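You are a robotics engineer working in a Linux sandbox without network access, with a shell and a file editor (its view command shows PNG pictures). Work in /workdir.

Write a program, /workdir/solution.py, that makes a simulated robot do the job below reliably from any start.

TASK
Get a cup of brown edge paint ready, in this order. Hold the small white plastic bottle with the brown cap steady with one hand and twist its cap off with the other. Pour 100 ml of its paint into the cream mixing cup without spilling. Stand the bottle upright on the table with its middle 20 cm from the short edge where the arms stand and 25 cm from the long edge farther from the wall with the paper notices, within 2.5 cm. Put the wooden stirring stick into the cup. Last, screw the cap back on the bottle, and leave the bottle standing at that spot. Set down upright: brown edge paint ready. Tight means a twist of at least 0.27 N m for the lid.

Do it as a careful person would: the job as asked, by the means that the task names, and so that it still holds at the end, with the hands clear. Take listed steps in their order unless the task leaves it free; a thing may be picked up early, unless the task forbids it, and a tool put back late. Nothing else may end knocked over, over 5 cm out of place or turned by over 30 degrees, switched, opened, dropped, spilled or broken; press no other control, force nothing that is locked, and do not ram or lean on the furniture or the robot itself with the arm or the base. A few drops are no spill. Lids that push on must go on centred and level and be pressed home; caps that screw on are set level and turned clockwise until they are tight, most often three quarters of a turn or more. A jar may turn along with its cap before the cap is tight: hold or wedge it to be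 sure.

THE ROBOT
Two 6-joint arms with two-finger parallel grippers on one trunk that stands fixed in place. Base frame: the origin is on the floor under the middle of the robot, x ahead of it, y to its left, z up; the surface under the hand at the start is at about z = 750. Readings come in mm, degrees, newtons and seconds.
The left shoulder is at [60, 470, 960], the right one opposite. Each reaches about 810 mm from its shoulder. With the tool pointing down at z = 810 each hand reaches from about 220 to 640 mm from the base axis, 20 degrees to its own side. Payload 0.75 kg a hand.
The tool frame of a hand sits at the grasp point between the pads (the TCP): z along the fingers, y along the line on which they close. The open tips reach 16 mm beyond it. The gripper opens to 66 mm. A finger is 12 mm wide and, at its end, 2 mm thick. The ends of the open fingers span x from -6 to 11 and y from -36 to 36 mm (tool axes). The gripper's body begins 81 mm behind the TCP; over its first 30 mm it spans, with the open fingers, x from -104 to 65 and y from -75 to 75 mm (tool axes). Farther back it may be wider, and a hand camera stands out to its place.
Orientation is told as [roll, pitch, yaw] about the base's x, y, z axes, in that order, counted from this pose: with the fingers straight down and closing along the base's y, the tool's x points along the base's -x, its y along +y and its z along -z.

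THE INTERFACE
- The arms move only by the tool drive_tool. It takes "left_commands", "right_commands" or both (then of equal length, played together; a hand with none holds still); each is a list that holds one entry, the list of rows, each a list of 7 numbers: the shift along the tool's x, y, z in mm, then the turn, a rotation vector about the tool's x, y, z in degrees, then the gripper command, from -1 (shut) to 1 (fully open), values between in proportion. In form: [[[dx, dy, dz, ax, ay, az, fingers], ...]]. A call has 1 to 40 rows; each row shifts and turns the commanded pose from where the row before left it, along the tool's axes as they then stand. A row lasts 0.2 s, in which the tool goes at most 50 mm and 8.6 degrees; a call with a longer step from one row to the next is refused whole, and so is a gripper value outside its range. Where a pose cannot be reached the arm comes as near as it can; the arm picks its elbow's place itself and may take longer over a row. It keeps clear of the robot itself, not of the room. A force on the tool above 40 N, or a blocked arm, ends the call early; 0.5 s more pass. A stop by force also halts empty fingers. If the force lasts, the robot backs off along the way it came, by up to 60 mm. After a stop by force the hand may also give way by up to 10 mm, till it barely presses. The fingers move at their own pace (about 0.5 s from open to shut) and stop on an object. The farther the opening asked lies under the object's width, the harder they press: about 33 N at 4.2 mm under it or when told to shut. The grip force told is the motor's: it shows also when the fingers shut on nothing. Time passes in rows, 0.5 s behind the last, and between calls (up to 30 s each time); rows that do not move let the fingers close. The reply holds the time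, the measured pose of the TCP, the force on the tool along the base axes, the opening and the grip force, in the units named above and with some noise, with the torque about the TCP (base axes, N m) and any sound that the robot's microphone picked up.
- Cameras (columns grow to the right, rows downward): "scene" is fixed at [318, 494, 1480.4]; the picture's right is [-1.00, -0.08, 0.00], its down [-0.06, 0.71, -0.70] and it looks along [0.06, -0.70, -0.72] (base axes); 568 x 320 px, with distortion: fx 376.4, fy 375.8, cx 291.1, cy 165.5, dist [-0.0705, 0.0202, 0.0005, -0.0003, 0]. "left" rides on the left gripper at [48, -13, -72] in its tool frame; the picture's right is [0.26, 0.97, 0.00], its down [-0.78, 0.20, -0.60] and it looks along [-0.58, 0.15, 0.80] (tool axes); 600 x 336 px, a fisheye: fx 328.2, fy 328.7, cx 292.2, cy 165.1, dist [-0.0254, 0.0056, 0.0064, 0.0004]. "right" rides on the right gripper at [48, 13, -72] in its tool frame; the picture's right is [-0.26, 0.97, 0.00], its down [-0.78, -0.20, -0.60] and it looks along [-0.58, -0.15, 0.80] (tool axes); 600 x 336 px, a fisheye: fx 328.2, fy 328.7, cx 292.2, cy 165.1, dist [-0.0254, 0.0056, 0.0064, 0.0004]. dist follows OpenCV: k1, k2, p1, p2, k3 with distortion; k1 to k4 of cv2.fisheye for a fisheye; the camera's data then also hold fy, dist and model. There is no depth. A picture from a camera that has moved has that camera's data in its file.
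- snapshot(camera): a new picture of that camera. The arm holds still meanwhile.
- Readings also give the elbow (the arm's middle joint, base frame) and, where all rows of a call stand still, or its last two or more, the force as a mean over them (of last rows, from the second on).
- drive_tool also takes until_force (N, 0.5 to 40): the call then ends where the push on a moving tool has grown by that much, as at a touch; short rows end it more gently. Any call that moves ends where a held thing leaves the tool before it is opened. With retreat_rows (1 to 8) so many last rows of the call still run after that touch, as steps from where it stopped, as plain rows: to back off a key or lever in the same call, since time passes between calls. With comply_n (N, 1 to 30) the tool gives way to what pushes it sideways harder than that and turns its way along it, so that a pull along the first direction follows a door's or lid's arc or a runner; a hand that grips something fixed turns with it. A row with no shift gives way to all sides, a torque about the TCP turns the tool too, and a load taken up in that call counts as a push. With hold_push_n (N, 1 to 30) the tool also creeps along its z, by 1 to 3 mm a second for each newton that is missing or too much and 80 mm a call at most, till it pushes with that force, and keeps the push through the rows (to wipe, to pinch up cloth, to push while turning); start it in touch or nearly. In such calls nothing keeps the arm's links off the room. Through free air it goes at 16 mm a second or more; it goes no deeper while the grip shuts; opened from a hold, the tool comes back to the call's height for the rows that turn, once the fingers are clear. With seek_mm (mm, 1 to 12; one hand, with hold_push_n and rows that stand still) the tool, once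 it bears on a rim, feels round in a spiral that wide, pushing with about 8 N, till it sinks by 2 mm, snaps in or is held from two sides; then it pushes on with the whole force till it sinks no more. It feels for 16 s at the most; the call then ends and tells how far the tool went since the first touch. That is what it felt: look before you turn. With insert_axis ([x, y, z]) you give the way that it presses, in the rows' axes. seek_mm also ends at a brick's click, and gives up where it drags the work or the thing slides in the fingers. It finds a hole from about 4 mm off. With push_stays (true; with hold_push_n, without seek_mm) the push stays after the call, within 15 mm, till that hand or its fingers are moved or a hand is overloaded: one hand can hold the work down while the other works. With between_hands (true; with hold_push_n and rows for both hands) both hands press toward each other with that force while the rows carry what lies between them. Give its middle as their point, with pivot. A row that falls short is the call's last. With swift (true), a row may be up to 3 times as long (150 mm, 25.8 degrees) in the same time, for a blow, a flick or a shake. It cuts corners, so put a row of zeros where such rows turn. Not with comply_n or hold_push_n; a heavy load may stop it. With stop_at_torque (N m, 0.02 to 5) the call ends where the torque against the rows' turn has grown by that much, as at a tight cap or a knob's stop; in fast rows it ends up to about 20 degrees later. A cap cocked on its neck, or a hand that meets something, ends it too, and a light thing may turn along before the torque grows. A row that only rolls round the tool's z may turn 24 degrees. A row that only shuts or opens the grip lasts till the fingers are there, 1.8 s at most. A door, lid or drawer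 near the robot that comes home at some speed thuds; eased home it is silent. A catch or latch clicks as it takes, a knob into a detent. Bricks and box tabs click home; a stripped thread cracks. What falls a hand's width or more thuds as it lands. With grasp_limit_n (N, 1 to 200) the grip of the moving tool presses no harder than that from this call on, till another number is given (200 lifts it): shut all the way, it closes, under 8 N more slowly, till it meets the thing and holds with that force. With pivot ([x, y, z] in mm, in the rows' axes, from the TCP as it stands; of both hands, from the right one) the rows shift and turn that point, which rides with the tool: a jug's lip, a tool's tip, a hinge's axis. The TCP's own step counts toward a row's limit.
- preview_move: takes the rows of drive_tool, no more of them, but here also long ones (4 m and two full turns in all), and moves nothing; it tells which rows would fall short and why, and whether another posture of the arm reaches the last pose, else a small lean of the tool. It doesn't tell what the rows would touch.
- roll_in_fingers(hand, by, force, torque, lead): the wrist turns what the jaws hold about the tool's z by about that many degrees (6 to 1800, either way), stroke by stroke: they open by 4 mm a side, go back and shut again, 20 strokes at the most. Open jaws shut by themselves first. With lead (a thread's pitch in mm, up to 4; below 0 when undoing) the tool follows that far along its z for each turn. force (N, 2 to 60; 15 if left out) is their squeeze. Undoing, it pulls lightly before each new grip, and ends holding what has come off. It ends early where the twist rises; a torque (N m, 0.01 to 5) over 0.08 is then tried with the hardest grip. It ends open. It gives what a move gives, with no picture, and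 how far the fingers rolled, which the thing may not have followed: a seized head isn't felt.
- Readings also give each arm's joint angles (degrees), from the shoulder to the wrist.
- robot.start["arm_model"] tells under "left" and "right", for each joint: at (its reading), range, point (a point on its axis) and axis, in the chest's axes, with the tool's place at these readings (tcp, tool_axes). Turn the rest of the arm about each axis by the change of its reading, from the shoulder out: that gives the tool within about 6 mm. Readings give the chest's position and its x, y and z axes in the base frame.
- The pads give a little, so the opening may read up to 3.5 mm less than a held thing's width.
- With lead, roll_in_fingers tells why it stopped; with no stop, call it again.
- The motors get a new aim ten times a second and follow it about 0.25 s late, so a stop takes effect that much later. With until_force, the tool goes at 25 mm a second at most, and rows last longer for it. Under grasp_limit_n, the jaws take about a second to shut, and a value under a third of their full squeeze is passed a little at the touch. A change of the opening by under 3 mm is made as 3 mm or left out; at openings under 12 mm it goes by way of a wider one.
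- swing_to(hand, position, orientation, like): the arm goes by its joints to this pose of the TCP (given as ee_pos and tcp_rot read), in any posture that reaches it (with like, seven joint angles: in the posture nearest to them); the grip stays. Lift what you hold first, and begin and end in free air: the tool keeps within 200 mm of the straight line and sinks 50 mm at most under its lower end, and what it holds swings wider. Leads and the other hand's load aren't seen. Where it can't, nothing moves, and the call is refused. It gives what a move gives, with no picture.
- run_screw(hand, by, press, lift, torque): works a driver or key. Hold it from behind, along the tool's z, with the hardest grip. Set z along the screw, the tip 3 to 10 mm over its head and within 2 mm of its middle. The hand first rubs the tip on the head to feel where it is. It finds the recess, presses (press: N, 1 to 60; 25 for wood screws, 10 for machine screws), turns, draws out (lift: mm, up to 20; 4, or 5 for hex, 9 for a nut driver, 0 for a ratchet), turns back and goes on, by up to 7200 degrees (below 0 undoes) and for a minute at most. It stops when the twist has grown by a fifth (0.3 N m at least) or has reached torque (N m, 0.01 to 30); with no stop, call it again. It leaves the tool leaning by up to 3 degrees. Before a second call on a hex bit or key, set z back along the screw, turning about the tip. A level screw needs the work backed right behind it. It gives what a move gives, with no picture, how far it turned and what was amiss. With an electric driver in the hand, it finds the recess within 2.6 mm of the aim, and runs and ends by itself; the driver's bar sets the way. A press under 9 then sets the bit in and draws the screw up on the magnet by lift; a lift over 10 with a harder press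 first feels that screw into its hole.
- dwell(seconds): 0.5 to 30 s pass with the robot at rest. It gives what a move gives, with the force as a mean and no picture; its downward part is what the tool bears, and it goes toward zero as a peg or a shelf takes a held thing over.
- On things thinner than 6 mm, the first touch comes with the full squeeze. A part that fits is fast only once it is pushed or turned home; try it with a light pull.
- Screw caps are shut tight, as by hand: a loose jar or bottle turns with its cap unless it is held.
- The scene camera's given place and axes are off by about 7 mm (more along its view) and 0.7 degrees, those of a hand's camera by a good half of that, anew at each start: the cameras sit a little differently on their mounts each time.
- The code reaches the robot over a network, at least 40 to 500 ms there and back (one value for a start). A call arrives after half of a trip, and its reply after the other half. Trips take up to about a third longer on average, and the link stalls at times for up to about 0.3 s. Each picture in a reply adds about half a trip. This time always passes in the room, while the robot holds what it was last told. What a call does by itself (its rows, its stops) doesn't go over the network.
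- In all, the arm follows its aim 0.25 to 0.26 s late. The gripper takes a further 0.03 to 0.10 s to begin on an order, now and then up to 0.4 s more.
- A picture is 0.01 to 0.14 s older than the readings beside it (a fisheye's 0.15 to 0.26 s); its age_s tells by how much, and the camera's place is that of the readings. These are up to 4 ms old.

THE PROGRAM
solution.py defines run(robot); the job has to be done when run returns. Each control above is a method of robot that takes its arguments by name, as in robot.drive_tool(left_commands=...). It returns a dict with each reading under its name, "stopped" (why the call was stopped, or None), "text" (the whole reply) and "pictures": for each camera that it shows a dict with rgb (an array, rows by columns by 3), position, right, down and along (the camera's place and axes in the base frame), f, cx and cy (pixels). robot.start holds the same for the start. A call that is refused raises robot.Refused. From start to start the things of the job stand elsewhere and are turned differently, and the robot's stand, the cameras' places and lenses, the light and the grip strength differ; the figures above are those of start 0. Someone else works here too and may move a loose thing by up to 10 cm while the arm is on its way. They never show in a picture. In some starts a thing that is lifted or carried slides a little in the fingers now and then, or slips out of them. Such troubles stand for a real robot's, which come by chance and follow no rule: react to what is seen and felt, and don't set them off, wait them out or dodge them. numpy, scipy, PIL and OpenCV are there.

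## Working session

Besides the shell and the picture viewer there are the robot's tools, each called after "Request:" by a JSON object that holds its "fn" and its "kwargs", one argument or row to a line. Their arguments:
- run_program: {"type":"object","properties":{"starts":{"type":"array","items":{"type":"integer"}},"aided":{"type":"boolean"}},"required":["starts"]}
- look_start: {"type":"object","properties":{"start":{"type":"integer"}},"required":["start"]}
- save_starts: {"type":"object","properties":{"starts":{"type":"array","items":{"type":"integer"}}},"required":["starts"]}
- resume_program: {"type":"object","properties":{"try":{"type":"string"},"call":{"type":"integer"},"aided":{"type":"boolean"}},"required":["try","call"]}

Start 0 reads:
clock: 0.0
left_ee_pos: [282.2, 68.9, 1045.6]
left_tcp_rot: [0.6, 0.3, 0.0]
left_ft_force: [-1.3, 0.2, -0.9]
left_torque: [0.02, 0.02, 0.02]
left_grip_width: 66.1
left_gripper_force: 0.0
left_joint angles: [61.1, 20.7, 0.0, 64.4, 0.0, 95.6, 61.0]
left_elbow: [137.9, 327.9, 1219.0]
right_ee_pos: [350.3, -229.0, 1046.8]
right_tcp_rot: [-0.4, 0.4, 0.1]
right_ft_force: [-0.4, 0.3, 0.8]
right_torque: [-0.02, 0.01, -0.05]
right_grip_width: 66.1
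right_gripper_force: 0.1
right_joint angles: [39.8, 3.8, 0.0, 87.9, -0.1, 88.9, 39.6]
right_elbow: [121.1, -419.2, 1254.9]
chest position: [0.1, -0.1, 960.0]
chest axes: [[1.0, 0.0, 0.0], [0.0, 1.0, 0.0], [0.0, 0.0, 1.0]]
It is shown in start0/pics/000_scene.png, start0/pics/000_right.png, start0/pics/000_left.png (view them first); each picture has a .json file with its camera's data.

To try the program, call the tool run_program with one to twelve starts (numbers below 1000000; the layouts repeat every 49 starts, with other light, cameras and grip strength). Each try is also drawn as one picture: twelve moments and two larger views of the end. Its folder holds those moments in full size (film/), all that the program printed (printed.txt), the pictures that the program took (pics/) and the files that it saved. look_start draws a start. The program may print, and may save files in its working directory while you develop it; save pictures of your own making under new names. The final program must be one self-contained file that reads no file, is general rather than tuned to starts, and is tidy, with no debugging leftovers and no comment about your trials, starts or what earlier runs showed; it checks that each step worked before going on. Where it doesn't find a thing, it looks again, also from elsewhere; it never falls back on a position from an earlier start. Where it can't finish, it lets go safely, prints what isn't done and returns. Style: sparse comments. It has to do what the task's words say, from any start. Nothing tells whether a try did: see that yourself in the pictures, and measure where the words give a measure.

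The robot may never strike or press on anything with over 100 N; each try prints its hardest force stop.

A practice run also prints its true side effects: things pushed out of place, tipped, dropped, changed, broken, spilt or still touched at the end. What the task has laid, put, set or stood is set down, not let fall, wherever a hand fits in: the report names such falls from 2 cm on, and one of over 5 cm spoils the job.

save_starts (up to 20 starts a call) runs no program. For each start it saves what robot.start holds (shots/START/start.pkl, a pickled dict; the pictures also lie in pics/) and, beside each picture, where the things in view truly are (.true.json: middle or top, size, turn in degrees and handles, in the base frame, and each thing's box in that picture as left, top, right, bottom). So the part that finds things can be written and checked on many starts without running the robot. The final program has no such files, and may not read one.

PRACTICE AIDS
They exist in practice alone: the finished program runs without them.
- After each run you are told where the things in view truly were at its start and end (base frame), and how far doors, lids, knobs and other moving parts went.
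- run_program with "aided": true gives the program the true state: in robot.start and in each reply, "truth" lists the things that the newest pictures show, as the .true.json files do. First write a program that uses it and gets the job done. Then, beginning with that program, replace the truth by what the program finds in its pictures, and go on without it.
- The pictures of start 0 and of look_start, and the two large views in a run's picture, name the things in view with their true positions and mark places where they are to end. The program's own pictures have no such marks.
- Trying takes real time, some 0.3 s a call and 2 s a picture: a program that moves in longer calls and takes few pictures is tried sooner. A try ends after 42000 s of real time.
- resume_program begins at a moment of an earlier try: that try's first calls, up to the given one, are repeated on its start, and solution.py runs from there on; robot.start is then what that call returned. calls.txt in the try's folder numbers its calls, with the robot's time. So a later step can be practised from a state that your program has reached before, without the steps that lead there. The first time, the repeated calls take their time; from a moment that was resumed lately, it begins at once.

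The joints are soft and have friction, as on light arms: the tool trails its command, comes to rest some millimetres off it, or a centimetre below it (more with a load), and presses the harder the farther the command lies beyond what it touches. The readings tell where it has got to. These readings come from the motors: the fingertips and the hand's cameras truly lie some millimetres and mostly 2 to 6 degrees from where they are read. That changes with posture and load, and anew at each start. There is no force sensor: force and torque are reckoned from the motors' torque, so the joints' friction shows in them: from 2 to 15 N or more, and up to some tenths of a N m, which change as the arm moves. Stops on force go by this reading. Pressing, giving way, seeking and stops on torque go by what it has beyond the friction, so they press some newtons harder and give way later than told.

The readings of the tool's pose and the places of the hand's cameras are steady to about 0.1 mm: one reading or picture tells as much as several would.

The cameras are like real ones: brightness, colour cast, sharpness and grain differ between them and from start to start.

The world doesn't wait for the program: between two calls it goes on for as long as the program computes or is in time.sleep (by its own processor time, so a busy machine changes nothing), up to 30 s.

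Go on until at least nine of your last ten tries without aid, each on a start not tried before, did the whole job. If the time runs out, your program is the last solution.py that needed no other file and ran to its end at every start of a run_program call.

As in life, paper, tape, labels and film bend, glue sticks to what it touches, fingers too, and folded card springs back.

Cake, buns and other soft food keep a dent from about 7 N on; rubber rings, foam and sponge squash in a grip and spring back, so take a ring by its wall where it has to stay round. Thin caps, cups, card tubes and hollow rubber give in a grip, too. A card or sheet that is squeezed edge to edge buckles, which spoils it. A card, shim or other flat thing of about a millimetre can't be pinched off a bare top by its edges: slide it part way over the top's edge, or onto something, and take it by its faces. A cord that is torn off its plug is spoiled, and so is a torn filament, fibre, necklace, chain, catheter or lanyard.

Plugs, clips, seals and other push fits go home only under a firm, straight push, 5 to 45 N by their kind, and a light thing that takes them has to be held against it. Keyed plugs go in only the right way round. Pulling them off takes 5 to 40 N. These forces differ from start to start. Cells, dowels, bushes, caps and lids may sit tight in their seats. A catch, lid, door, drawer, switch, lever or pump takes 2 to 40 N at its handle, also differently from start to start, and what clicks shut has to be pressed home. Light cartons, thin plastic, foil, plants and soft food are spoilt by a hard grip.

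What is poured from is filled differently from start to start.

```bash
cd /workdir; ls -laR . | head -50; cat start0/pics/*.json; nproc; free -g; python3 -V; pip list 2>/dev/null
```

```text
.:
total 16
drwxr-xr-x  4 agent agent 4096 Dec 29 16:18 .
drwxr-xr-x 22 root  root  4096 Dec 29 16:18 ..
drwxr-xr-x  2 agent agent 4096 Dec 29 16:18 pics
drwxr-xr-x  3 agent agent 4096 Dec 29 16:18 start0

./pics:
total 8
drwxr-xr-x 2 agent agent 4096 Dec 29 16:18 .
drwxr-xr-x 4 agent agent 4096 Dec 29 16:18 ..

./start0:
total 12
drwxr-xr-x 3 agent agent 4096 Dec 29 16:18 .
drwxr-xr-x 4 agent agent 4096 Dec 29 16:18 ..
drwxr-xr-x 2 agent agent 4096 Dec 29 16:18 pics

./start0/pics:
total 852
drwxr-xr-x 2 agent agent   4096 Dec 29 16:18 .
drwxr-xr-x 3 agent agent   4096 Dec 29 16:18 ..
-rw-r--r-- 1 agent agent    268 Jan  1  1970 000_left.json
-rw-r--r-- 1 agent agent 279280 Jan  1  1970 000_left.png
-rw-r--r-- 1 agent agent    274 Jan  1  1970 000_right.json
-rw-r--r-- 1 agent agent 286744 Jan  1  1970 000_right.png
-rw-r--r-- 1 agent agent    275 Jan  1  1970 000_scene.json
-rw-r--r-- 1 agent agent 275286 Jan  1  1970 000_scene.png
{"position": [233.5, 55.4, 1119.0], "right": [-0.2544, 0.967, 0.0121], "down": [0.7783, 0.1973, 0.596], "along": [0.5739, 0.161, -0.8029], "f": 328.2, "cx": 292.2, "cy": 165.1, "fy": 328.7, "dist": [-0.0254, 0.0056, 0.0064, 0.0004], "model": "fisheye", "age_s": 0.226}{"position": [302.4, -215.4, 1119.2], "right": [0.2546, 0.967, -0.0084], "down": [0.7794, -0.2001, 0.5937], "along": [0.5724, -0.1577, -0.8046], "f": 328.2, "cx": 292.2, "cy": 165.1, "fy": 328.7, "dist": [-0.0254, 0.0056, 0.0064, 0.0004], "model": "fisheye", "age_s": 0.195}{"position": [318.0, 494.0, 1480.4], "right": [-0.9966, -0.0825, 0.0], "down": [-0.0591, 0.713, -0.6987], "along": [0.0577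, -0.6963, -0.7154], "f": 376.4, "cx": 291.1, "cy": 165.5, "fy": 375.8, "dist": [-0.0705, 0.0202, 0.0005, -0.0003, 0], "model": "radial", "age_s": 0.087}2
               total        used        free      shared  buff/cache   available
Mem:               3           0           3           0           0           3
Swap:              0           0           0
Python 3.13.15
```

View /workdir/start0/pics/000_scene.png

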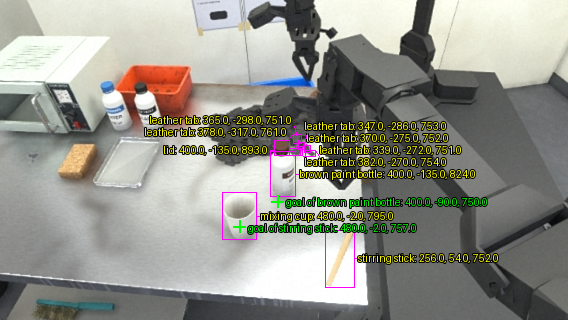

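View /workdir/start0/pics/000_right.png

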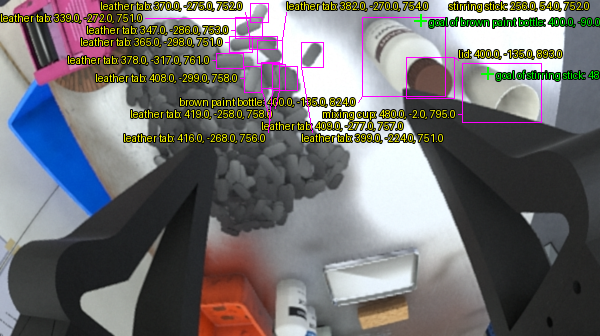

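View /workdir/start0/pics/000_left.png

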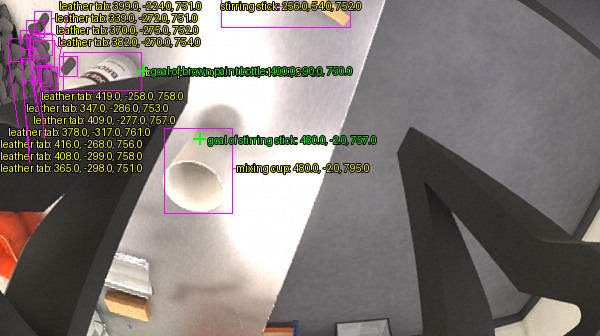

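Request:
{"fn": "save_starts", "kwargs": {
  "starts": [0,1,2,3,4,5,6,7,8,9,10,11,12,13,14,15,16,17,18,19]
}}

```text
shots/0: start.pkl, pics/000_scene.true.json, pics/000_right.true.json, pics/000_left.true.json
shots/1: start.pkl, pics/000_scene.true.json, pics/000_right.true.json, pics/000_left.true.json
shots/2: start.pkl, pics/000_scene.true.json, pics/000_right.true.json, pics/000_left.true.json
shots/3: start.pkl, pics/000_scene.true.json, pics/000_right.true.json, pics/000_left.true.json
shots/4: start.pkl, pics/000_scene.true.json, pics/000_right.true.json, pics/000_left.true.json
shots/5: start.pkl, pics/000_scene.true.json, pics/000_right.true.json, pics/000_left.true.json
shots/6: start.pkl, pics/000_scene.true.json, pics/000_right.true.json, pics/000_left.true.json
shots/7: start.pkl, pics/000_scene.true.json, pics/000_right.true.json, pics/000_left.true.json
shots/8: start.pkl, pics/000_scene.true.json, pics/000_right.true.json, pics/000_left.true.json
shots/9: start.pkl, pics/000_scene.true.json, pics/000_right.true.json, pics/000_left.true.json
shots/10: start.pkl, pics/000_scene.true.json, pics/000_right.true.json, pics/000_left.true.json
shots/11: start.pkl, pics/000_scene.true.json, pics/000_right.true.json, pics/000_left.true.json
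shots/12: start.pkl, pics/000_scene.true.json, pics/000_right.true.json, pics/000_left.true.json
shots/13: start.pkl, pics/000_scene.true.json, pics/000_right.true.json, pics/000_left.true.json
shots/14: start.pkl, pics/000_scene.true.json, pics/000_right.true.json, pics/000_left.true.json
shots/15: start.pkl, pics/000_scene.true.json, pics/000_right.true.json, pics/000_left.true.json
shots/16: start.pkl, pics/000_scene.true.json, pics/000_right.true.json, pics/000_left.true.json
shots/17: start.pkl, pics/000_scene.true.json, pics/000_right.true.json, pics/000_left.true.json
shots/18: start.pkl, pics/000_scene.true.json, pics/000_right.true.json, pics/000_left.true.json
shots/19: start.pkl, pics/000_scene.true.json, pics/000_right.true.json, pics/000_left.true.json
```

Request:
{"fn": "look_start", "kwargs": {
  "start": 1
}}

```text
clock: 0.0
left_ee_pos: [333.6, 119.5, 1046.1]
left_tcp_rot: [0.5, 0.4, 0.0]
left_ft_force: [0.0, -0.2, 0.9]
left_torque: [0.02, 0.02, -0.01]
left_grip_width: 66.0
left_gripper_force: 0.1
left_joint angles: [52.0, 17.6, 0.0, 68.9, 0.0, 94.1, 52.0]
left_elbow: [151.0, 354.2, 1228.0]
right_ee_pos: [303.8, -182.5, 1112.1]
right_tcp_rot: [-0.4, 0.3, 0.1]
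right_ft_force: [-0.7, 0.1, 0.1]
right_torque: [0.0, 0.04, -0.01]
right_grip_width: 66.0
right_gripper_force: 0.0
right_joint angles: [49.7, 4.8, 0.0, 74.1, 0.0, 101.7, 49.6]
right_elbow: [115.1, -406.0, 1253.8]
chest position: [-0.1, -0.0, 959.9]
chest axes: [[1.0, 0.0, 0.0], [0.0, 1.0, 0.0], [0.0, 0.0, 1.0]]
pictures: runs/002_start1/pics/000_scene.png, runs/002_start1/pics/000_right.png, runs/002_start1/pics/000_left.png
```

```bash
cd /workdir; ls -R shots/0 runs; cat shots/0/pics/000_scene.true.json; echo; python3 -c "
import pickle,pprint
d=pickle.load(open('shots/0/start.pkl','rb'))
for k,v in d.items():
    if k=='pictures':
        for c,p in v.items():
            print(c,{a:(b if a!='rgb' else b.shape) for a,b in p.items()})
    else: print(k,':');pprint.pprint(v,width=200)
"; python3 -c "import numpy,scipy,cv2,PIL;print(numpy.__version__,scipy.__version__,cv2.__version__,PIL.__version__)"; python3 -c "import matplotlib"; python3 -c "import mujoco"; which gcc
```

```text
runs:
002_start1

runs/002_start1:
pics

runs/002_start1/pics:
000_left.json
000_left.png
000_right.json
000_right.png
000_scene.json
000_scene.png

shots/0:
pics
start.pkl

shots/0/pics:
000_left.json
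000_left.png
000_left.true.json
000_right.json
000_right.png
000_right.true.json
000_scene.json
000_scene.png
000_scene.true.json
{"time_s": 0.0, "things": [{"name": "brown paint bottle", "centre": [400.0, -135.0, 824.0], "size": [56.0, 56.0, 148.0], "yaw": -90.0, "tilt": 0, "foot_top_z": [750.0, 898.0], "box": [270, 151, 295, 196]}, {"name": "mixing cup", "centre": [480.0, -2.0, 795.0], "size": [72.0, 70.0, 90.0], "yaw": -35.0, "tilt": 0, "foot_top_z": [750.0, 840.0], "box": [222, 192, 256, 239]}, {"name": "steel table", "top": [830.0, -220.0, 750.0], "size": [740.0, 1240.0], "yaw": -90.0}, {"name": "stirring stick", "centre": [256.0, 54.0, 752.0], "size": [150.0, 14.0, 4.0], "yaw": 70.0, "tilt": 0, "foot_top_z": [750.0, 754.0], "box": [325, 230, 354, 287]}, {"name": "lid", "centre": [400.0, -135.0, 893.0], "size": [34.0, 34.0, 16.0], "yaw": -90.0, "tilt": 0, "foot_top_z": [885.0, 901.0], "box": [274, 140, 289, 155]}, {"name": "leather tab", "centre": [382.0, -270.0, 754.0], "size": [31.0, 16.0, 2.0], "yaw": 33.0, "tilt": 5, "foot_top_z": [752.0, 756.0], "box": [289, 148, 300, 155]}, {"name": "leather tab", "centre": [419.0, -258.0, 758.0], "size": [31.0, 16.0, 2.0], "yaw": 1.0, "tilt": 18, "foot_top_z": [753.0, 763.0]}, {"name": "leather tab", "centre": [370.0, -275.0, 752.0], "size": [31.0, 16.0, 2.0], "yaw": 75.0, "tilt": 5, "foot_top_z": [750.0, 755.0], "box": [295, 146, 302, 155]}, {"name": "leather tab", "centre": [339.0, -272.0, 751.0], "size": [31.0, 16.0, 2.0], "yaw": -40.0, "tilt": 0, "foot_top_z": [750.0, 752.0], "box": [305, 150, 315, 156]}, {"name": "leather tab", "centre": [347.0, -286.0, 753.0], "size": [31.0, 16.0, 2.0], "yaw": -79.0, "tilt": 7, "foot_top_z": [750.0, 756.0], "box": [304, 145, 310, 152]}, {"name": "leather tab", "centre": [409.0, -277.0,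 757.0], "size": [31.0, 16.0, 2.0], "yaw": 5.0, "tilt": 14, "foot_top_z": [752.0, 762.0]}, {"name": "leather tab", "centre": [378.0, -317.0, 761.0], "size": [31.0, 16.0, 2.0], "yaw": 74.0, "tilt": 5, "foot_top_z": [758.0, 764.0], "box": [293, 134, 301, 143]}, {"name": "leather tab", "centre": [399.0, -224.0, 751.0], "size": [31.0, 16.0, 2.0], "yaw": -45.0, "tilt": 0, "foot_top_z": [750.0, 752.0]}, {"name": "leather tab", "centre": [416.0, -268.0, 756.0], "size": [31.0, 16.0, 2.0], "yaw": -33.0, "tilt": 3, "foot_top_z": [754.0, 758.0]}, {"name": "leather tab", "centre": [408.0, -299.0, 758.0], "size": [31.0, 16.0, 2.0], "yaw": -36.0, "tilt": 11, "foot_top_z": [754.0, 762.0]}, {"name": "leather tab", "centre": [365.0, -298.0, 751.0], "size": [31.0, 16.0, 2.0], "yaw": -96.0, "tilt": 0, "foot_top_z": [750.0, 752.0], "box": [298, 142, 304, 149]}]}
stopped :
None
text :
('clock: 0.0\n'
 'left_ee_pos: [282.2, 68.9, 1045.6]\n'
 'left_tcp_rot: [0.6, 0.3, 0.0]\n'
 'left_ft_force: [-1.3, 0.2, -0.9]\n'
 'left_torque: [0.02, 0.02, 0.02]\n'
 'left_grip_width: 66.1\n'
 'left_gripper_force: 0.0\n'
 'left_joint angles: [61.1, 20.7, 0.0, 64.4, 0.0, 95.6, 61.0]\n'
 'left_elbow: [137.9, 327.9, 1219.0]\n'
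 'right_ee_pos: [350.3, -229.0, 1046.8]\n'
 'right_tcp_rot: [-0.4, 0.4, 0.1]\n'
 'right_ft_force: [-0.4, 0.3, 0.8]\n'
 'right_torque: [-0.02, 0.01, -0.05]\n'
 'right_grip_width: 66.1\n'
 'right_gripper_force: 0.1\n'
 'right_joint angles: [39.8, 3.8, 0.0, 87.9, -0.1, 88.9, 39.6]\n'
 'right_elbow: [121.1, -419.2, 1254.9]\n'
 'chest position: [0.1, -0.1, 960.0]\n'
 'chest axes: [[1.0, 0.0, 0.0], [0.0, 1.0, 0.0], [0.0, 0.0, 1.0]]')
clock :
0.0
left_ee_pos :
[282.2, 68.9, 1045.6]
left_tcp_rot :
[0.6, 0.3, 0.0]
left_ft_force :
[-1.3, 0.2, -0.9]
left_torque :
[0.02, 0.02, 0.02]
left_grip_width :
66.1
left_gripper_force :
0.0
left_joint angles :
[61.1, 20.7, 0.0, 64.4, 0.0, 95.6, 61.0]
left_elbow :
[137.9, 327.9, 1219.0]
right_ee_pos :
[350.3, -229.0, 1046.8]
right_tcp_rot :
[-0.4, 0.4, 0.1]
right_ft_force :
[-0.4, 0.3, 0.8]
right_torque :
[-0.02, 0.01, -0.05]
right_grip_width :
66.1
right_gripper_force :
0.1
right_joint angles :
[39.8, 3.8, 0.0, 87.9, -0.1, 88.9, 39.6]
right_elbow :
[121.1, -419.2, 1254.9]
chest position :
[0.1, -0.1, 960.0]
chest axes :
[[1.0, 0.0, 0.0], [0.0, 1.0, 0.0], [0.0, 0.0, 1.0]]
scene {'position': array([ 318. ,  494. , 1480.4]), 'right': array([-0.9966, -0.0825,  0.    ]), 'down': array([-0.0591,  0.713 , -0.6987]), 'along': array([ 0.0577, -0.6963, -0.7154]), 'f': 376.4, 'cx': 291.1, 'cy': 165.5, 'fy': 375.8, 'dist': array([-0.0705,  0.0202,  0.0005, -0.0003,  0.    ]), 'model': 'radial', 'age_s': 0.087, 'rgb': (320, 568, 3)}
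right {'position': array([ 302.4, -215.4, 1119.2]), 'right': array([ 0.2546,  0.967 , -0.0084]), 'down': array([ 0.7794, -0.2001,  0.5937]), 'along': array([ 0.5724, -0.1577, -0.8046]), 'f': 328.2, 'cx': 292.2, 'cy': 165.1, 'fy': 328.7, 'dist': array([-0.0254,  0.0056,  0.0064,  0.0004]), 'model': 'fisheye', 'age_s': 0.195, 'rgb': (336, 600, 3)}
left {'position': array([ 233.5,   55.4, 1119. ]), 'right': array([-0.2544,  0.967 ,  0.0121]), 'down': array([0.7783, 0.1973, 0.596 ]), 'along': array([ 0.5739,  0.161 , -0.8029]), 'f': 328.2, 'cx': 292.2, 'cy': 165.1, 'fy': 328.7, 'dist': array([-0.0254,  0.0056,  0.0064,  0.0004]), 'model': 'fisheye', 'age_s': 0.226, 'rgb': (336, 600, 3)}
arm_model :
{'left': {'at': [61.05, 20.73, 0.0, 64.35, -0.03, 95.64, 60.96],
          'axis': [[0.0, 0.0, -1.0], [0.8751, 0.484, 0.0], [0.0, 0.0, 0.0], [0.8751, 0.484, 0.0], [-0.4822, 0.8718, -0.0857], [0.875, 0.484, 0.0006], [0.0056, -0.0113, 0.9999]],
          'point': [[60.0, 470.0, -48.0], [60.0, 470.0, 0.0], [60.0, 470.0, 0.0], [138.4, 328.3, 259.5], [234.8, 154.0, 276.6], [283.0, 66.8, 285.2], [282.4, 68.0, 180.5]],
          'range': [[-175.0, 175.0], [-104.0, 70.0], [0.0, 0.0], [2.0, 178.0], [-175.0, 175.0], [-105.0, 126.0], [-175.0, 175.0]],
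          'slides': [False, False, False, False, False, False, False],
          'tcp': [282.0, 69.0, 85.5],
          'tool_axes': [[-1.0, 0.0008, 0.0048], [0.0008, 0.9999, 0.0113], [-0.0048, 0.0113, -0.9999]]},
 'right': {'at': [39.76, 3.82, 0.0, 87.86, -0.07, 88.91, 39.6],
           'axis': [[0.0, 0.0, 1.0], [-0.6396, 0.7687, 0.0], [0.0, 0.0, 0.0], [-0.6396, 0.7687, 0.0], [0.7684, 0.6393, -0.0293], [-0.6396, 0.7687, -0.0013], [-0.0071, -0.0076, -0.9999]],
           'point': [[60.0, -470.0, -48.1], [60.0, -470.0, 0.0], [60.0, -470.0, 0.0], [121.0, -419.2, 295.4], [274.7, -291.3, 289.5], [351.5, -227.4, 286.6], [350.8, -228.2, 181.8]],
           'range': [[-175.0, 175.0], [-104.0, 70.0], [0.0, 0.0], [2.0, 178.0], [-175.0, 175.0], [-105.0, 126.0], [-175.0, 175.0]],
           'slides': [False, False, False, False, False, False, False],
           'tcp': [350.2, -228.9, 86.8],
           'tool_axes': [[-1.0, -0.002, 0.0064], [-0.002, 1.0, -0.0076], [-0.0063, -0.0076, -1.0]]}}
2.3.5 1.16.1 4.12.0 12.3.0Traceback (most recent call last):
  File "<string>", line 1, in <module>
    import matplotlib
ModuleNotFoundError: No module named 'matplotlib'
which: no gcc in (/usr/local/sbin:/usr/local/bin:/usr/sbin:/usr/bin:/sbin:/bin)
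```

Request:
{"fn": "save_starts", "kwargs": {
  "starts": [20,21,22,23,24,25,26,27,28,29,30,31,32,33,34,35,36,37,38,39]
}}

```text
shots/20: start.pkl, pics/000_scene.true.json, pics/000_right.true.json, pics/000_left.true.json
shots/21: start.pkl, pics/000_scene.true.json, pics/000_right.true.json, pics/000_left.true.json
shots/22: start.pkl, pics/000_scene.true.json, pics/000_right.true.json, pics/000_left.true.json
shots/23: start.pkl, pics/000_scene.true.json, pics/000_right.true.json, pics/000_left.true.json
shots/24: start.pkl, pics/000_scene.true.json, pics/000_right.true.json, pics/000_left.true.json
shots/25: start.pkl, pics/000_scene.true.json, pics/000_right.true.json, pics/000_left.true.json
shots/26: start.pkl, pics/000_scene.true.json, pics/000_right.true.json, pics/000_left.true.json
shots/27: start.pkl, pics/000_scene.true.json, pics/000_right.true.json, pics/000_left.true.json
shots/28: start.pkl, pics/000_scene.true.json, pics/000_right.true.json, pics/000_left.true.json
shots/29: start.pkl, pics/000_scene.true.json, pics/000_right.true.json, pics/000_left.true.json
shots/30: start.pkl, pics/000_scene.true.json, pics/000_right.true.json, pics/000_left.true.json
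shots/31: start.pkl, pics/000_scene.true.json, pics/000_right.true.json, pics/000_left.true.json
shots/32: start.pkl, pics/000_scene.true.json, pics/000_right.true.json, pics/000_left.true.json
shots/33: start.pkl, pics/000_scene.true.json, pics/000_right.true.json, pics/000_left.true.json
shots/34: start.pkl, pics/000_scene.true.json, pics/000_right.true.json, pics/000_left.true.json
shots/35: start.pkl, pics/000_scene.true.json, pics/000_right.true.json, pics/000_left.true.json
shots/36: start.pkl, pics/000_scene.true.json, pics/000_right.true.json, pics/000_left.true.json
shots/37: start.pkl, pics/000_scene.true.json, pics/000_right.true.json, pics/000_left.true.json
shots/38: start.pkl, pics/000_scene.true.json, pics/000_right.true.json, pics/000_left.true.json
shots/39: start.pkl, pics/000_scene.true.json, pics/000_right.true.json, pics/000_left.true.json
```

Request:
{"fn": "save_starts", "kwargs": {
  "starts": [40,41,42,43,44,45,46,47,48,49,50,51,52,53,54,55,56,57,58,59]
}}

```text
shots/40: start.pkl, pics/000_scene.true.json, pics/000_right.true.json, pics/000_left.true.json
shots/41: start.pkl, pics/000_scene.true.json, pics/000_right.true.json, pics/000_left.true.json
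shots/42: start.pkl, pics/000_scene.true.json, pics/000_right.true.json, pics/000_left.true.json
shots/43: start.pkl, pics/000_scene.true.json, pics/000_right.true.json, pics/000_left.true.json
shots/44: start.pkl, pics/000_scene.true.json, pics/000_right.true.json, pics/000_left.true.json
shots/45: start.pkl, pics/000_scene.true.json, pics/000_right.true.json, pics/000_left.true.json
shots/46: start.pkl, pics/000_scene.true.json, pics/000_right.true.json, pics/000_left.true.json
shots/47: start.pkl, pics/000_scene.true.json, pics/000_right.true.json, pics/000_left.true.json
shots/48: start.pkl, pics/000_scene.true.json, pics/000_right.true.json, pics/000_left.true.json
shots/49: start.pkl, pics/000_scene.true.json, pics/000_right.true.json, pics/000_left.true.json
shots/50: start.pkl, pics/000_scene.true.json, pics/000_right.true.json, pics/000_left.true.json
shots/51: start.pkl, pics/000_scene.true.json, pics/000_right.true.json, pics/000_left.true.json
shots/52: start.pkl, pics/000_scene.true.json, pics/000_right.true.json, pics/000_left.true.json
shots/53: start.pkl, pics/000_scene.true.json, pics/000_right.true.json, pics/000_left.true.json
shots/54: start.pkl, pics/000_scene.true.json, pics/000_right.true.json, pics/000_left.true.json
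shots/55: start.pkl, pics/000_scene.true.json, pics/000_right.true.json, pics/000_left.true.json
shots/56: start.pkl, pics/000_scene.true.json, pics/000_right.true.json, pics/000_left.true.json
shots/57: start.pkl, pics/000_scene.true.json, pics/000_right.true.json, pics/000_left.true.json
shots/58: start.pkl, pics/000_scene.true.json, pics/000_right.true.json, pics/000_left.true.json
shots/59: start.pkl, pics/000_scene.true.json, pics/000_right.true.json, pics/000_left.true.json
```

```bash
cd /workdir; mkdir -p dev view; cat > dev/lst.py <<'E'
import json,pickle,numpy as np
for s in range(60):
    T={}
    for c in ['scene','left','right']:
        for t in json.load(open(f'shots/{s}/pics/000_{c}.true.json'))['things']:
            T.setdefault(t['name'],t)
    d=pickle.load(open(f'shots/{s}/start.pkl','rb'))
    def f(n):
        t=T.get(n)
        if not t: return 'None'
        return f"{[int(x) for x in t.get('centre',t.get('top'))]} {[int(x) for x in t['size']]} {t['yaw']:.0f}"
    print(s,'B',f('brown paint bottle'),'L',T.get('lid',{}).get('size'),T.get('lid',{}).get('foot_top_z'),'C',f('mixing cup'),'S',f('stirring stick'),'T',f('steel table'),[n for n in T if n not in('brown paint bottle','lid','mixing cup','stirring stick','steel table','leather tab')])
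E
python3 dev/lst.py
python3 - <<'E'
import cv2,numpy as np
for k in range(3):
    ims=[cv2.imread(f'/workdir/shots/{s}/pics/000_scene.png') for s in range(12*k,12*k+12)]
    for i,im in enumerate(ims): cv2.putText(im,str(12*k+i),(5,20),0,0.7,(0,0,255),2)
    cv2.imwrite(f'/workdir/view/sc{k}.png',np.vstack([np.hstack(ims[i:i+3]) for i in range(0,12,3)]))
E
```

```text
0 B [400, -135, 824] [56, 56, 148] -90 L [34.0, 34.0, 16.0] [885.0, 901.0] C [480, -2, 795] [72, 70, 90] -35 S [256, 54, 752] [150, 14, 4] 70 T [830, -220, 750] [740, 1240] -90 []
1 B [456, -69, 824] [56, 56, 148] 9 L [34.0, 34.0, 16.0] [885.0, 901.0] C [620, 62, 795] [72, 70, 90] 121 S [418, 0, 752] [150, 14, 4] -5 T [830, -220, 750] [740, 1240] -90 []
2 B [449, -83, 824] [56, 56, 148] -132 L [34.0, 34.0, 16.0] [885.0, 901.0] C [411, 148, 795] [72, 70, 90] -147 S [254, 102, 752] [150, 14, 4] -39 T [830, -170, 750] [740, 1240] -90 []
3 B [391, -115, 824] [56, 56, 148] -138 L [34.0, 34.0, 16.0] [885.0, 901.0] C [492, -7, 795] [72, 70, 90] -52 S [280, 51, 752] [150, 14, 4] -69 T [830, -270, 750] [740, 1240] -90 []
4 B [343, -45, 824] [56, 56, 148] 39 L [34.0, 34.0, 16.0] [885.0, 901.0] C [402, 68, 795] [72, 70, 90] -98 S [286, 100, 752] [150, 14, 4] 19 T [830, -170, 750] [740, 1240] -90 []
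5 B [378, -8, 824] [56, 56, 148] 40 L [34.0, 34.0, 16.0] [885.0, 901.0] C [474, 25, 795] [72, 70, 90] -97 S [279, 87, 752] [150, 14, 4] -144 T [830, -220, 750] [740, 1240] -90 []
6 B [497, -129, 824] [56, 56, 148] 71 L [34.0, 34.0, 16.0] [885.0, 901.0] C [539, -27, 795] [72, 70, 90] 63 S [280, 69, 752] [150, 14, 4] -45 T [830, -220, 750] [740, 1240] -90 []
7 B [301, -144, 824] [56, 56, 148] 167 L [34.0, 34.0, 16.0] [885.0, 901.0] C [484, 10, 795] [72, 70, 90] -48 S [345, 10, 752] [150, 14, 4] 158 T [830, -220, 750] [740, 1240] -90 []
8 B [420, -61, 824] [56, 56, 148] 18 L [34.0, 34.0, 16.0] [885.0, 901.0] C [504, 149, 795] [72, 70, 90] -12 S [349, 73, 752] [150, 14, 4] 142 T [880, -170, 750] [740, 1240] -90 []
9 B [367, -65, 824] [56, 56, 148] -109 L [34.0, 34.0, 16.0] [885.0, 901.0] C [591, -82, 795] [72, 70, 90] 139 S [353, 70, 752] [150, 14, 4] 154 T [880, -220, 750] [740, 1240] -90 []
10 B [383, -108, 824] [56, 56, 148] -20 L [34.0, 34.0, 16.0] [885.0, 901.0] C [558, 114, 795] [72, 70, 90] -79 S [427, 165, 752] [150, 14, 4] 154 T [830, -170, 750] [740, 1240] -90 []
11 B [309, -221, 824] [56, 56, 148] 82 L [34.0, 34.0, 16.0] [885.0, 901.0] C [511, -94, 795] [72, 70, 90] 21 S [346, 121, 752] [150, 14, 4] 144 T [830, -220, 750] [740, 1240] -90 ['pink paint box flap']
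12 B [419, -143, 824] [56, 56, 148] 48 L [34.0, 34.0, 16.0] [885.0, 901.0] C [398, 4, 795] [72, 70, 90] 11 S [249, -85, 752] [150, 14, 4] -73 T [830, -220, 750] [740, 1240] -90 []
13 B [368, -91, 824] [56, 56, 148] -3 L [34.0, 34.0, 16.0] [885.0, 901.0] C [514, 28, 795] [72, 70, 90] -66 S [250, -113, 752] [150, 14, 4] -88 T [830, -270, 750] [740, 1240] -90 []
14 B [420, -157, 824] [56, 56, 148] -49 L [34.0, 34.0, 16.0] [885.0, 901.0] C [453, 43, 795] [72, 70, 90] 40 S [240, 23, 752] [150, 14, 4] 75 T [830, -220, 750] [740, 1240] -90 []
15 B [307, -112, 824] [56, 56, 148] 148 L [34.0, 34.0, 16.0] [885.0, 901.0] C [384, 34, 795] [72, 70, 90] 3 S [266, 78, 752] [150, 14, 4] -140 T [830, -220, 750] [740, 1240] -90 []
16 B [512, -105, 824] [56, 56, 148] 172 L [34.0, 34.0, 16.0] [885.0, 901.0] C [583, -4, 795] [72, 70, 90] -179 S [323, 89, 752] [150, 14, 4] -82 T [830, -220, 750] [740, 1240] -90 []
17 B [355, -64, 824] [56, 56, 148] -102 L [34.0, 34.0, 16.0] [885.0, 901.0] C [493, -109, 795] [72, 70, 90] -119 S [261, 78, 752] [150, 14, 4] 49 T [830, -220, 750] [740, 1240] -90 []
18 B [475, -149, 824] [56, 56, 148] 87 L [34.0, 34.0, 16.0] [885.0, 901.0] C [588, -53, 795] [72, 70, 90] -21 S [346, -78, 752] [150, 14, 4] -6 T [830, -270, 750] [740, 1240] -90 []
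19 B [486, -56, 824] [56, 56, 148] -62 L [34.0, 34.0, 16.0] [885.0, 901.0] C [381, 75, 795] [72, 70, 90] 46 S [245, 1, 752] [150, 14, 4] -65 T [830, -170, 750] [740, 1240] -90 []
20 B [565, -102, 824] [56, 56, 148] -149 L [34.0, 34.0, 16.0] [885.0, 901.0] C [570, 101, 795] [72, 70, 90] 57 S [299, -2, 752] [150, 14, 4] 38 T None ['pink box roller', 'edge paint box', 'round bamboo stand', 'pink paint box flap']
21 B [305, -244, 824] [56, 56, 148] -84 L [34.0, 34.0, 16.0] [885.0, 901.0] C [568, -48, 795] [72, 70, 90] -126 S [369, -68, 752] [150, 14, 4] -165 T [830, -270, 750] [740, 1240] -90 ['pink paint box flap']
22 B [407, -119, 824] [56, 56, 148] -34 L [34.0, 34.0, 16.0] [885.0, 901.0] C [558, -101, 795] [72, 70, 90] 178 S [338, 65, 752] [150, 14, 4] 11 T [880, -220, 750] [740, 1240] -90 []
23 B [483, -147, 824] [56, 56, 148] 25 L [34.0, 34.0, 16.0] [885.0, 901.0] C [438, 86, 795] [72, 70, 90] 178 S [311, -13, 752] [150, 14, 4] -118 T [880, -220, 750] [740, 1240] -90 []
24 B [433, -209, 824] [56, 56, 148] -102 L [34.0, 34.0, 16.0] [885.0, 901.0] C [518, 61, 795] [72, 70, 90] 126 S [347, -83, 752] [150, 14, 4] 45 T [880, -270, 750] [740, 1240] -90 []
25 B [363, -204, 824] [56, 56, 148] 102 L [34.0, 34.0, 16.0] [885.0, 901.0] C [409, 17, 795] [72, 70, 90] -170 S [314, -23, 752] [150, 14, 4] 125 T [830, -270, 750] [740, 1240] -90 []
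26 B [336, -233, 824] [56, 56, 148] -149 L [34.0, 34.0, 16.0] [885.0, 901.0] C [552, -2, 795] [72, 70, 90] 158 S [255, -45, 752] [150, 14, 4] 25 T [830, -270, 750] [740, 1240] -90 ['pink paint box flap']
27 B [511, -54, 824] [56, 56, 148] 169 L [34.0, 34.0, 16.0] [885.0, 901.0] C [628, 26, 795] [72, 70, 90] 9 S [329, 9, 752] [150, 14, 4] -40 T [830, -220, 750] [740, 1240] -90 []
28 B [523, -122, 824] [56, 56, 148] 179 L [34.0, 34.0, 16.0] [885.0, 901.0] C [452, 20, 795] [72, 70, 90] 13 S [283, -12, 752] [150, 14, 4] 178 T [830, -220, 750] [740, 1240] -90 []
29 B [404, -79, 824] [56, 56, 148] -33 L [34.0, 34.0, 16.0] [885.0, 901.0] C [623, 16, 795] [72, 70, 90] -39 S [361, 85, 752] [150, 14, 4] -165 T [830, -270, 750] [740, 1240] -90 []
30 B [430, -122, 824] [56, 56, 148] 150 L [34.0, 34.0, 16.0] [885.0, 901.0] C [563, 116, 795] [72, 70, 90] -41 S [283, 56, 752] [150, 14, 4] 160 T [830, -220, 750] [740, 1240] -90 []
31 B [501, -72, 824] [56, 56, 148] 135 L [34.0, 34.0, 16.0] [885.0, 901.0] C [553, 125, 795] [72, 70, 90] -174 S [299, 156, 752] [150, 14, 4] -13 T [830, -170, 750] [740, 1240] -90 []
32 B [353, -64, 824] [56, 56, 148] 108 L [34.0, 34.0, 16.0] [885.0, 901.0] C [519, -4, 795] [72, 70, 90] 6 S [245, 24, 752] [150, 14, 4] 46 T [830, -220, 750] [740, 1240] -90 []
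33 B [351, -265, 824] [56, 56, 148] -45 L [34.0, 34.0, 16.0] [885.0, 901.0] C [449, -18, 795] [72, 70, 90] 76 S [350, -152, 752] [150, 14, 4] 120 T [880, -270, 750] [740, 1240] -90 ['pink paint box flap']
34 B [356, -167, 824] [56, 56, 148] -38 L [34.0, 34.0, 16.0] [885.0, 901.0] C [507, -62, 795] [72, 70, 90] 175 S [238, 95, 752] [150, 14, 4] -111 T [830, -220, 750] [740, 1240] -90 []
35 B [416, -177, 824] [56, 56, 148] 19 L [34.0, 34.0, 16.0] [885.0, 901.0] C [530, 42, 795] [72, 70, 90] 36 S [377, 4, 752] [150, 14, 4] 63 T [830, -270, 750] [740, 1240] -90 []
36 B [414, -121, 824] [56, 56, 148] 23 L [34.0, 34.0, 16.0] [885.0, 901.0] C [492, 25, 795] [72, 70, 90] 36 S [296, -141, 752] [150, 14, 4] 51 T [880, -270, 750] [740, 1240] -90 []
37 B [315, -207, 824] [56, 56, 148] 81 L [34.0, 34.0, 16.0] [885.0, 901.0] C [572, -57, 795] [72, 70, 90] -161 S [361, -20, 752] [150, 14, 4] 9 T [830, -220, 750] [740, 1240] -90 ['pink paint box flap']
38 B [515, -70, 824] [56, 56, 148] -135 L [34.0, 34.0, 16.0] [885.0, 901.0] C [617, 123, 795] [72, 70, 90] 155 S [324, 109, 752] [150, 14, 4] -73 T [830, -170, 750] [740, 1240] -90 []
39 B [483, -170, 824] [56, 56, 148] -41 L [34.0, 34.0, 16.0] [885.0, 901.0] C [563, -2, 795] [72, 70, 90] -153 S [277, -9, 752] [150, 14, 4] 46 T [830, -270, 750] [740, 1240] -90 []
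40 B [467, 7, 824] [56, 56, 148] 131 L [34.0, 34.0, 16.0] [885.0, 901.0] C [584, 129, 795] [72, 70, 90] -101 S [327, 40, 752] [150, 14, 4] -153 T [880, -170, 750] [740, 1240] -90 []
41 B [457, -98, 824] [56, 56, 148] -115 L [34.0, 34.0, 16.0] [885.0, 901.0] C [541, 2, 795] [72, 70, 90] -142 S [353, 102, 752] [150, 14, 4] 40 T [830, -220, 750] [740, 1240] -90 []
42 B [424, -77, 824] [56, 56, 148] -68 L [34.0, 34.0, 16.0] [885.0, 901.0] C [532, 85, 795] [72, 70, 90] 70 S [338, 111, 752] [150, 14, 4] -164 T [830, -220, 750] [740, 1240] -90 []
43 B [424, -109, 824] [56, 56, 148] -12 L [34.0, 34.0, 16.0] [885.0, 901.0] C [521, 59, 795] [72, 70, 90] 176 S [436, 117, 752] [150, 14, 4] -84 T [880, -170, 750] [740, 1240] -90 []
44 B [298, -211, 824] [56, 56, 148] 56 L [34.0, 34.0, 16.0] [885.0, 901.0] C [555, -79, 795] [72, 70, 90] -34 S [249, -67, 752] [150, 14, 4] 110 T [830, -220, 750] [740, 1240] -90 ['pink paint box flap']
45 B [441, -35, 824] [56, 56, 148] -136 L [34.0, 34.0, 16.0] [885.0, 901.0] C [627, 95, 795] [72, 70, 90] 95 S [442, 91, 752] [150, 14, 4] 106 T [830, -170, 750] [740, 1240] -90 []
46 B [559, 11, 824] [56, 56, 148] -105 L [34.0, 34.0, 16.0] [885.0, 901.0] C [637, 190, 795] [72, 70, 90] 15 S [384, -103, 752] [150, 14, 4] -22 T [955, 148, 750] [740, 1240] -45 []
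47 B [418, -179, 824] [56, 56, 148] -12 L [34.0, 34.0, 16.0] [885.0, 901.0] C [530, 18, 795] [72, 70, 90] 144 S [293, 44, 752] [150, 14, 4] -85 T [830, -270, 750] [740, 1240] -90 []
48 B [409, -125, 824] [56, 56, 148] -77 L [34.0, 34.0, 16.0] [885.0, 901.0] C [634, 25, 795] [72, 70, 90] -153 S [361, 53, 752] [150, 14, 4] 47 T [830, -270, 750] [740, 1240] -90 []
49 B [400, -135, 824] [56, 56, 148] -90 L [34.0, 34.0, 16.0] [885.0, 901.0] C [480, -2, 795] [72, 70, 90] -35 S [256, 54, 752] [150, 14, 4] 70 T [830, -220, 750] [740, 1240] -90 []
50 B [456, -69, 824] [56, 56, 148] 9 L [34.0, 34.0, 16.0] [885.0, 901.0] C [620, 62, 795] [72, 70, 90] 121 S [418, 0, 752] [150, 14, 4] -5 T [830, -220, 750] [740, 1240] -90 []
51 B [449, -83, 824] [56, 56, 148] -132 L [34.0, 34.0, 16.0] [885.0, 901.0] C [411, 148, 795] [72, 70, 90] -147 S [254, 102, 752] [150, 14, 4] -39 T [830, -170, 750] [740, 1240] -90 []
52 B [391, -115, 824] [56, 56, 148] -138 L [34.0, 34.0, 16.0] [885.0, 901.0] C [492, -7, 795] [72, 70, 90] -52 S [280, 51, 752] [150, 14, 4] -68 T [830, -270, 750] [740, 1240] -90 []
53 B [343, -45, 824] [56, 56, 148] 39 L [34.0, 34.0, 16.0] [885.0, 901.0] C [402, 68, 795] [72, 70, 90] -98 S [286, 100, 752] [150, 14, 4] 19 T [830, -170, 750] [740, 1240] -90 []
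54 B [378, -8, 824] [56, 56, 148] 40 L [34.0, 34.0, 16.0] [885.0, 901.0] C [474, 25, 795] [72, 70, 90] -97 S [279, 87, 752] [150, 14, 4] -144 T [830, -220, 750] [740, 1240] -90 []
55 B [497, -129, 824] [56, 56, 148] 71 L [34.0, 34.0, 16.0] [885.0, 901.0] C [539, -27, 795] [72, 70, 90] 63 S [280, 69, 752] [150, 14, 4] -45 T [830, -220, 750] [740, 1240] -90 []
56 B [301, -144, 824] [56, 56, 148] 167 L [34.0, 34.0, 16.0] [885.0, 901.0] C [484, 10, 795] [72, 70, 90] -48 S [345, 10, 752] [150, 14, 4] 158 T [830, -220, 750] [740, 1240] -90 []
57 B [420, -61, 824] [56, 56, 148] 18 L [34.0, 34.0, 16.0] [885.0, 901.0] C [504, 149, 795] [72, 70, 90] -12 S [349, 73, 752] [150, 14, 4] 142 T [880, -170, 750] [740, 1240] -90 []
58 B [367, -65, 824] [56, 56, 148] -109 L [34.0, 34.0, 16.0] [885.0, 901.0] C [591, -82, 795] [72, 70, 90] 139 S [353, 70, 752] [150, 14, 4] 154 T [880, -220, 750] [740, 1240] -90 []
59 B [383, -108, 824] [56, 56, 148] -20 L [34.0, 34.0, 16.0] [885.0, 901.0] C [558, 114, 795] [72, 70, 90] -79 S [427, 165, 752] [150, 14, 4] 154 T [830, -170, 750] [740, 1240] -90 []
```

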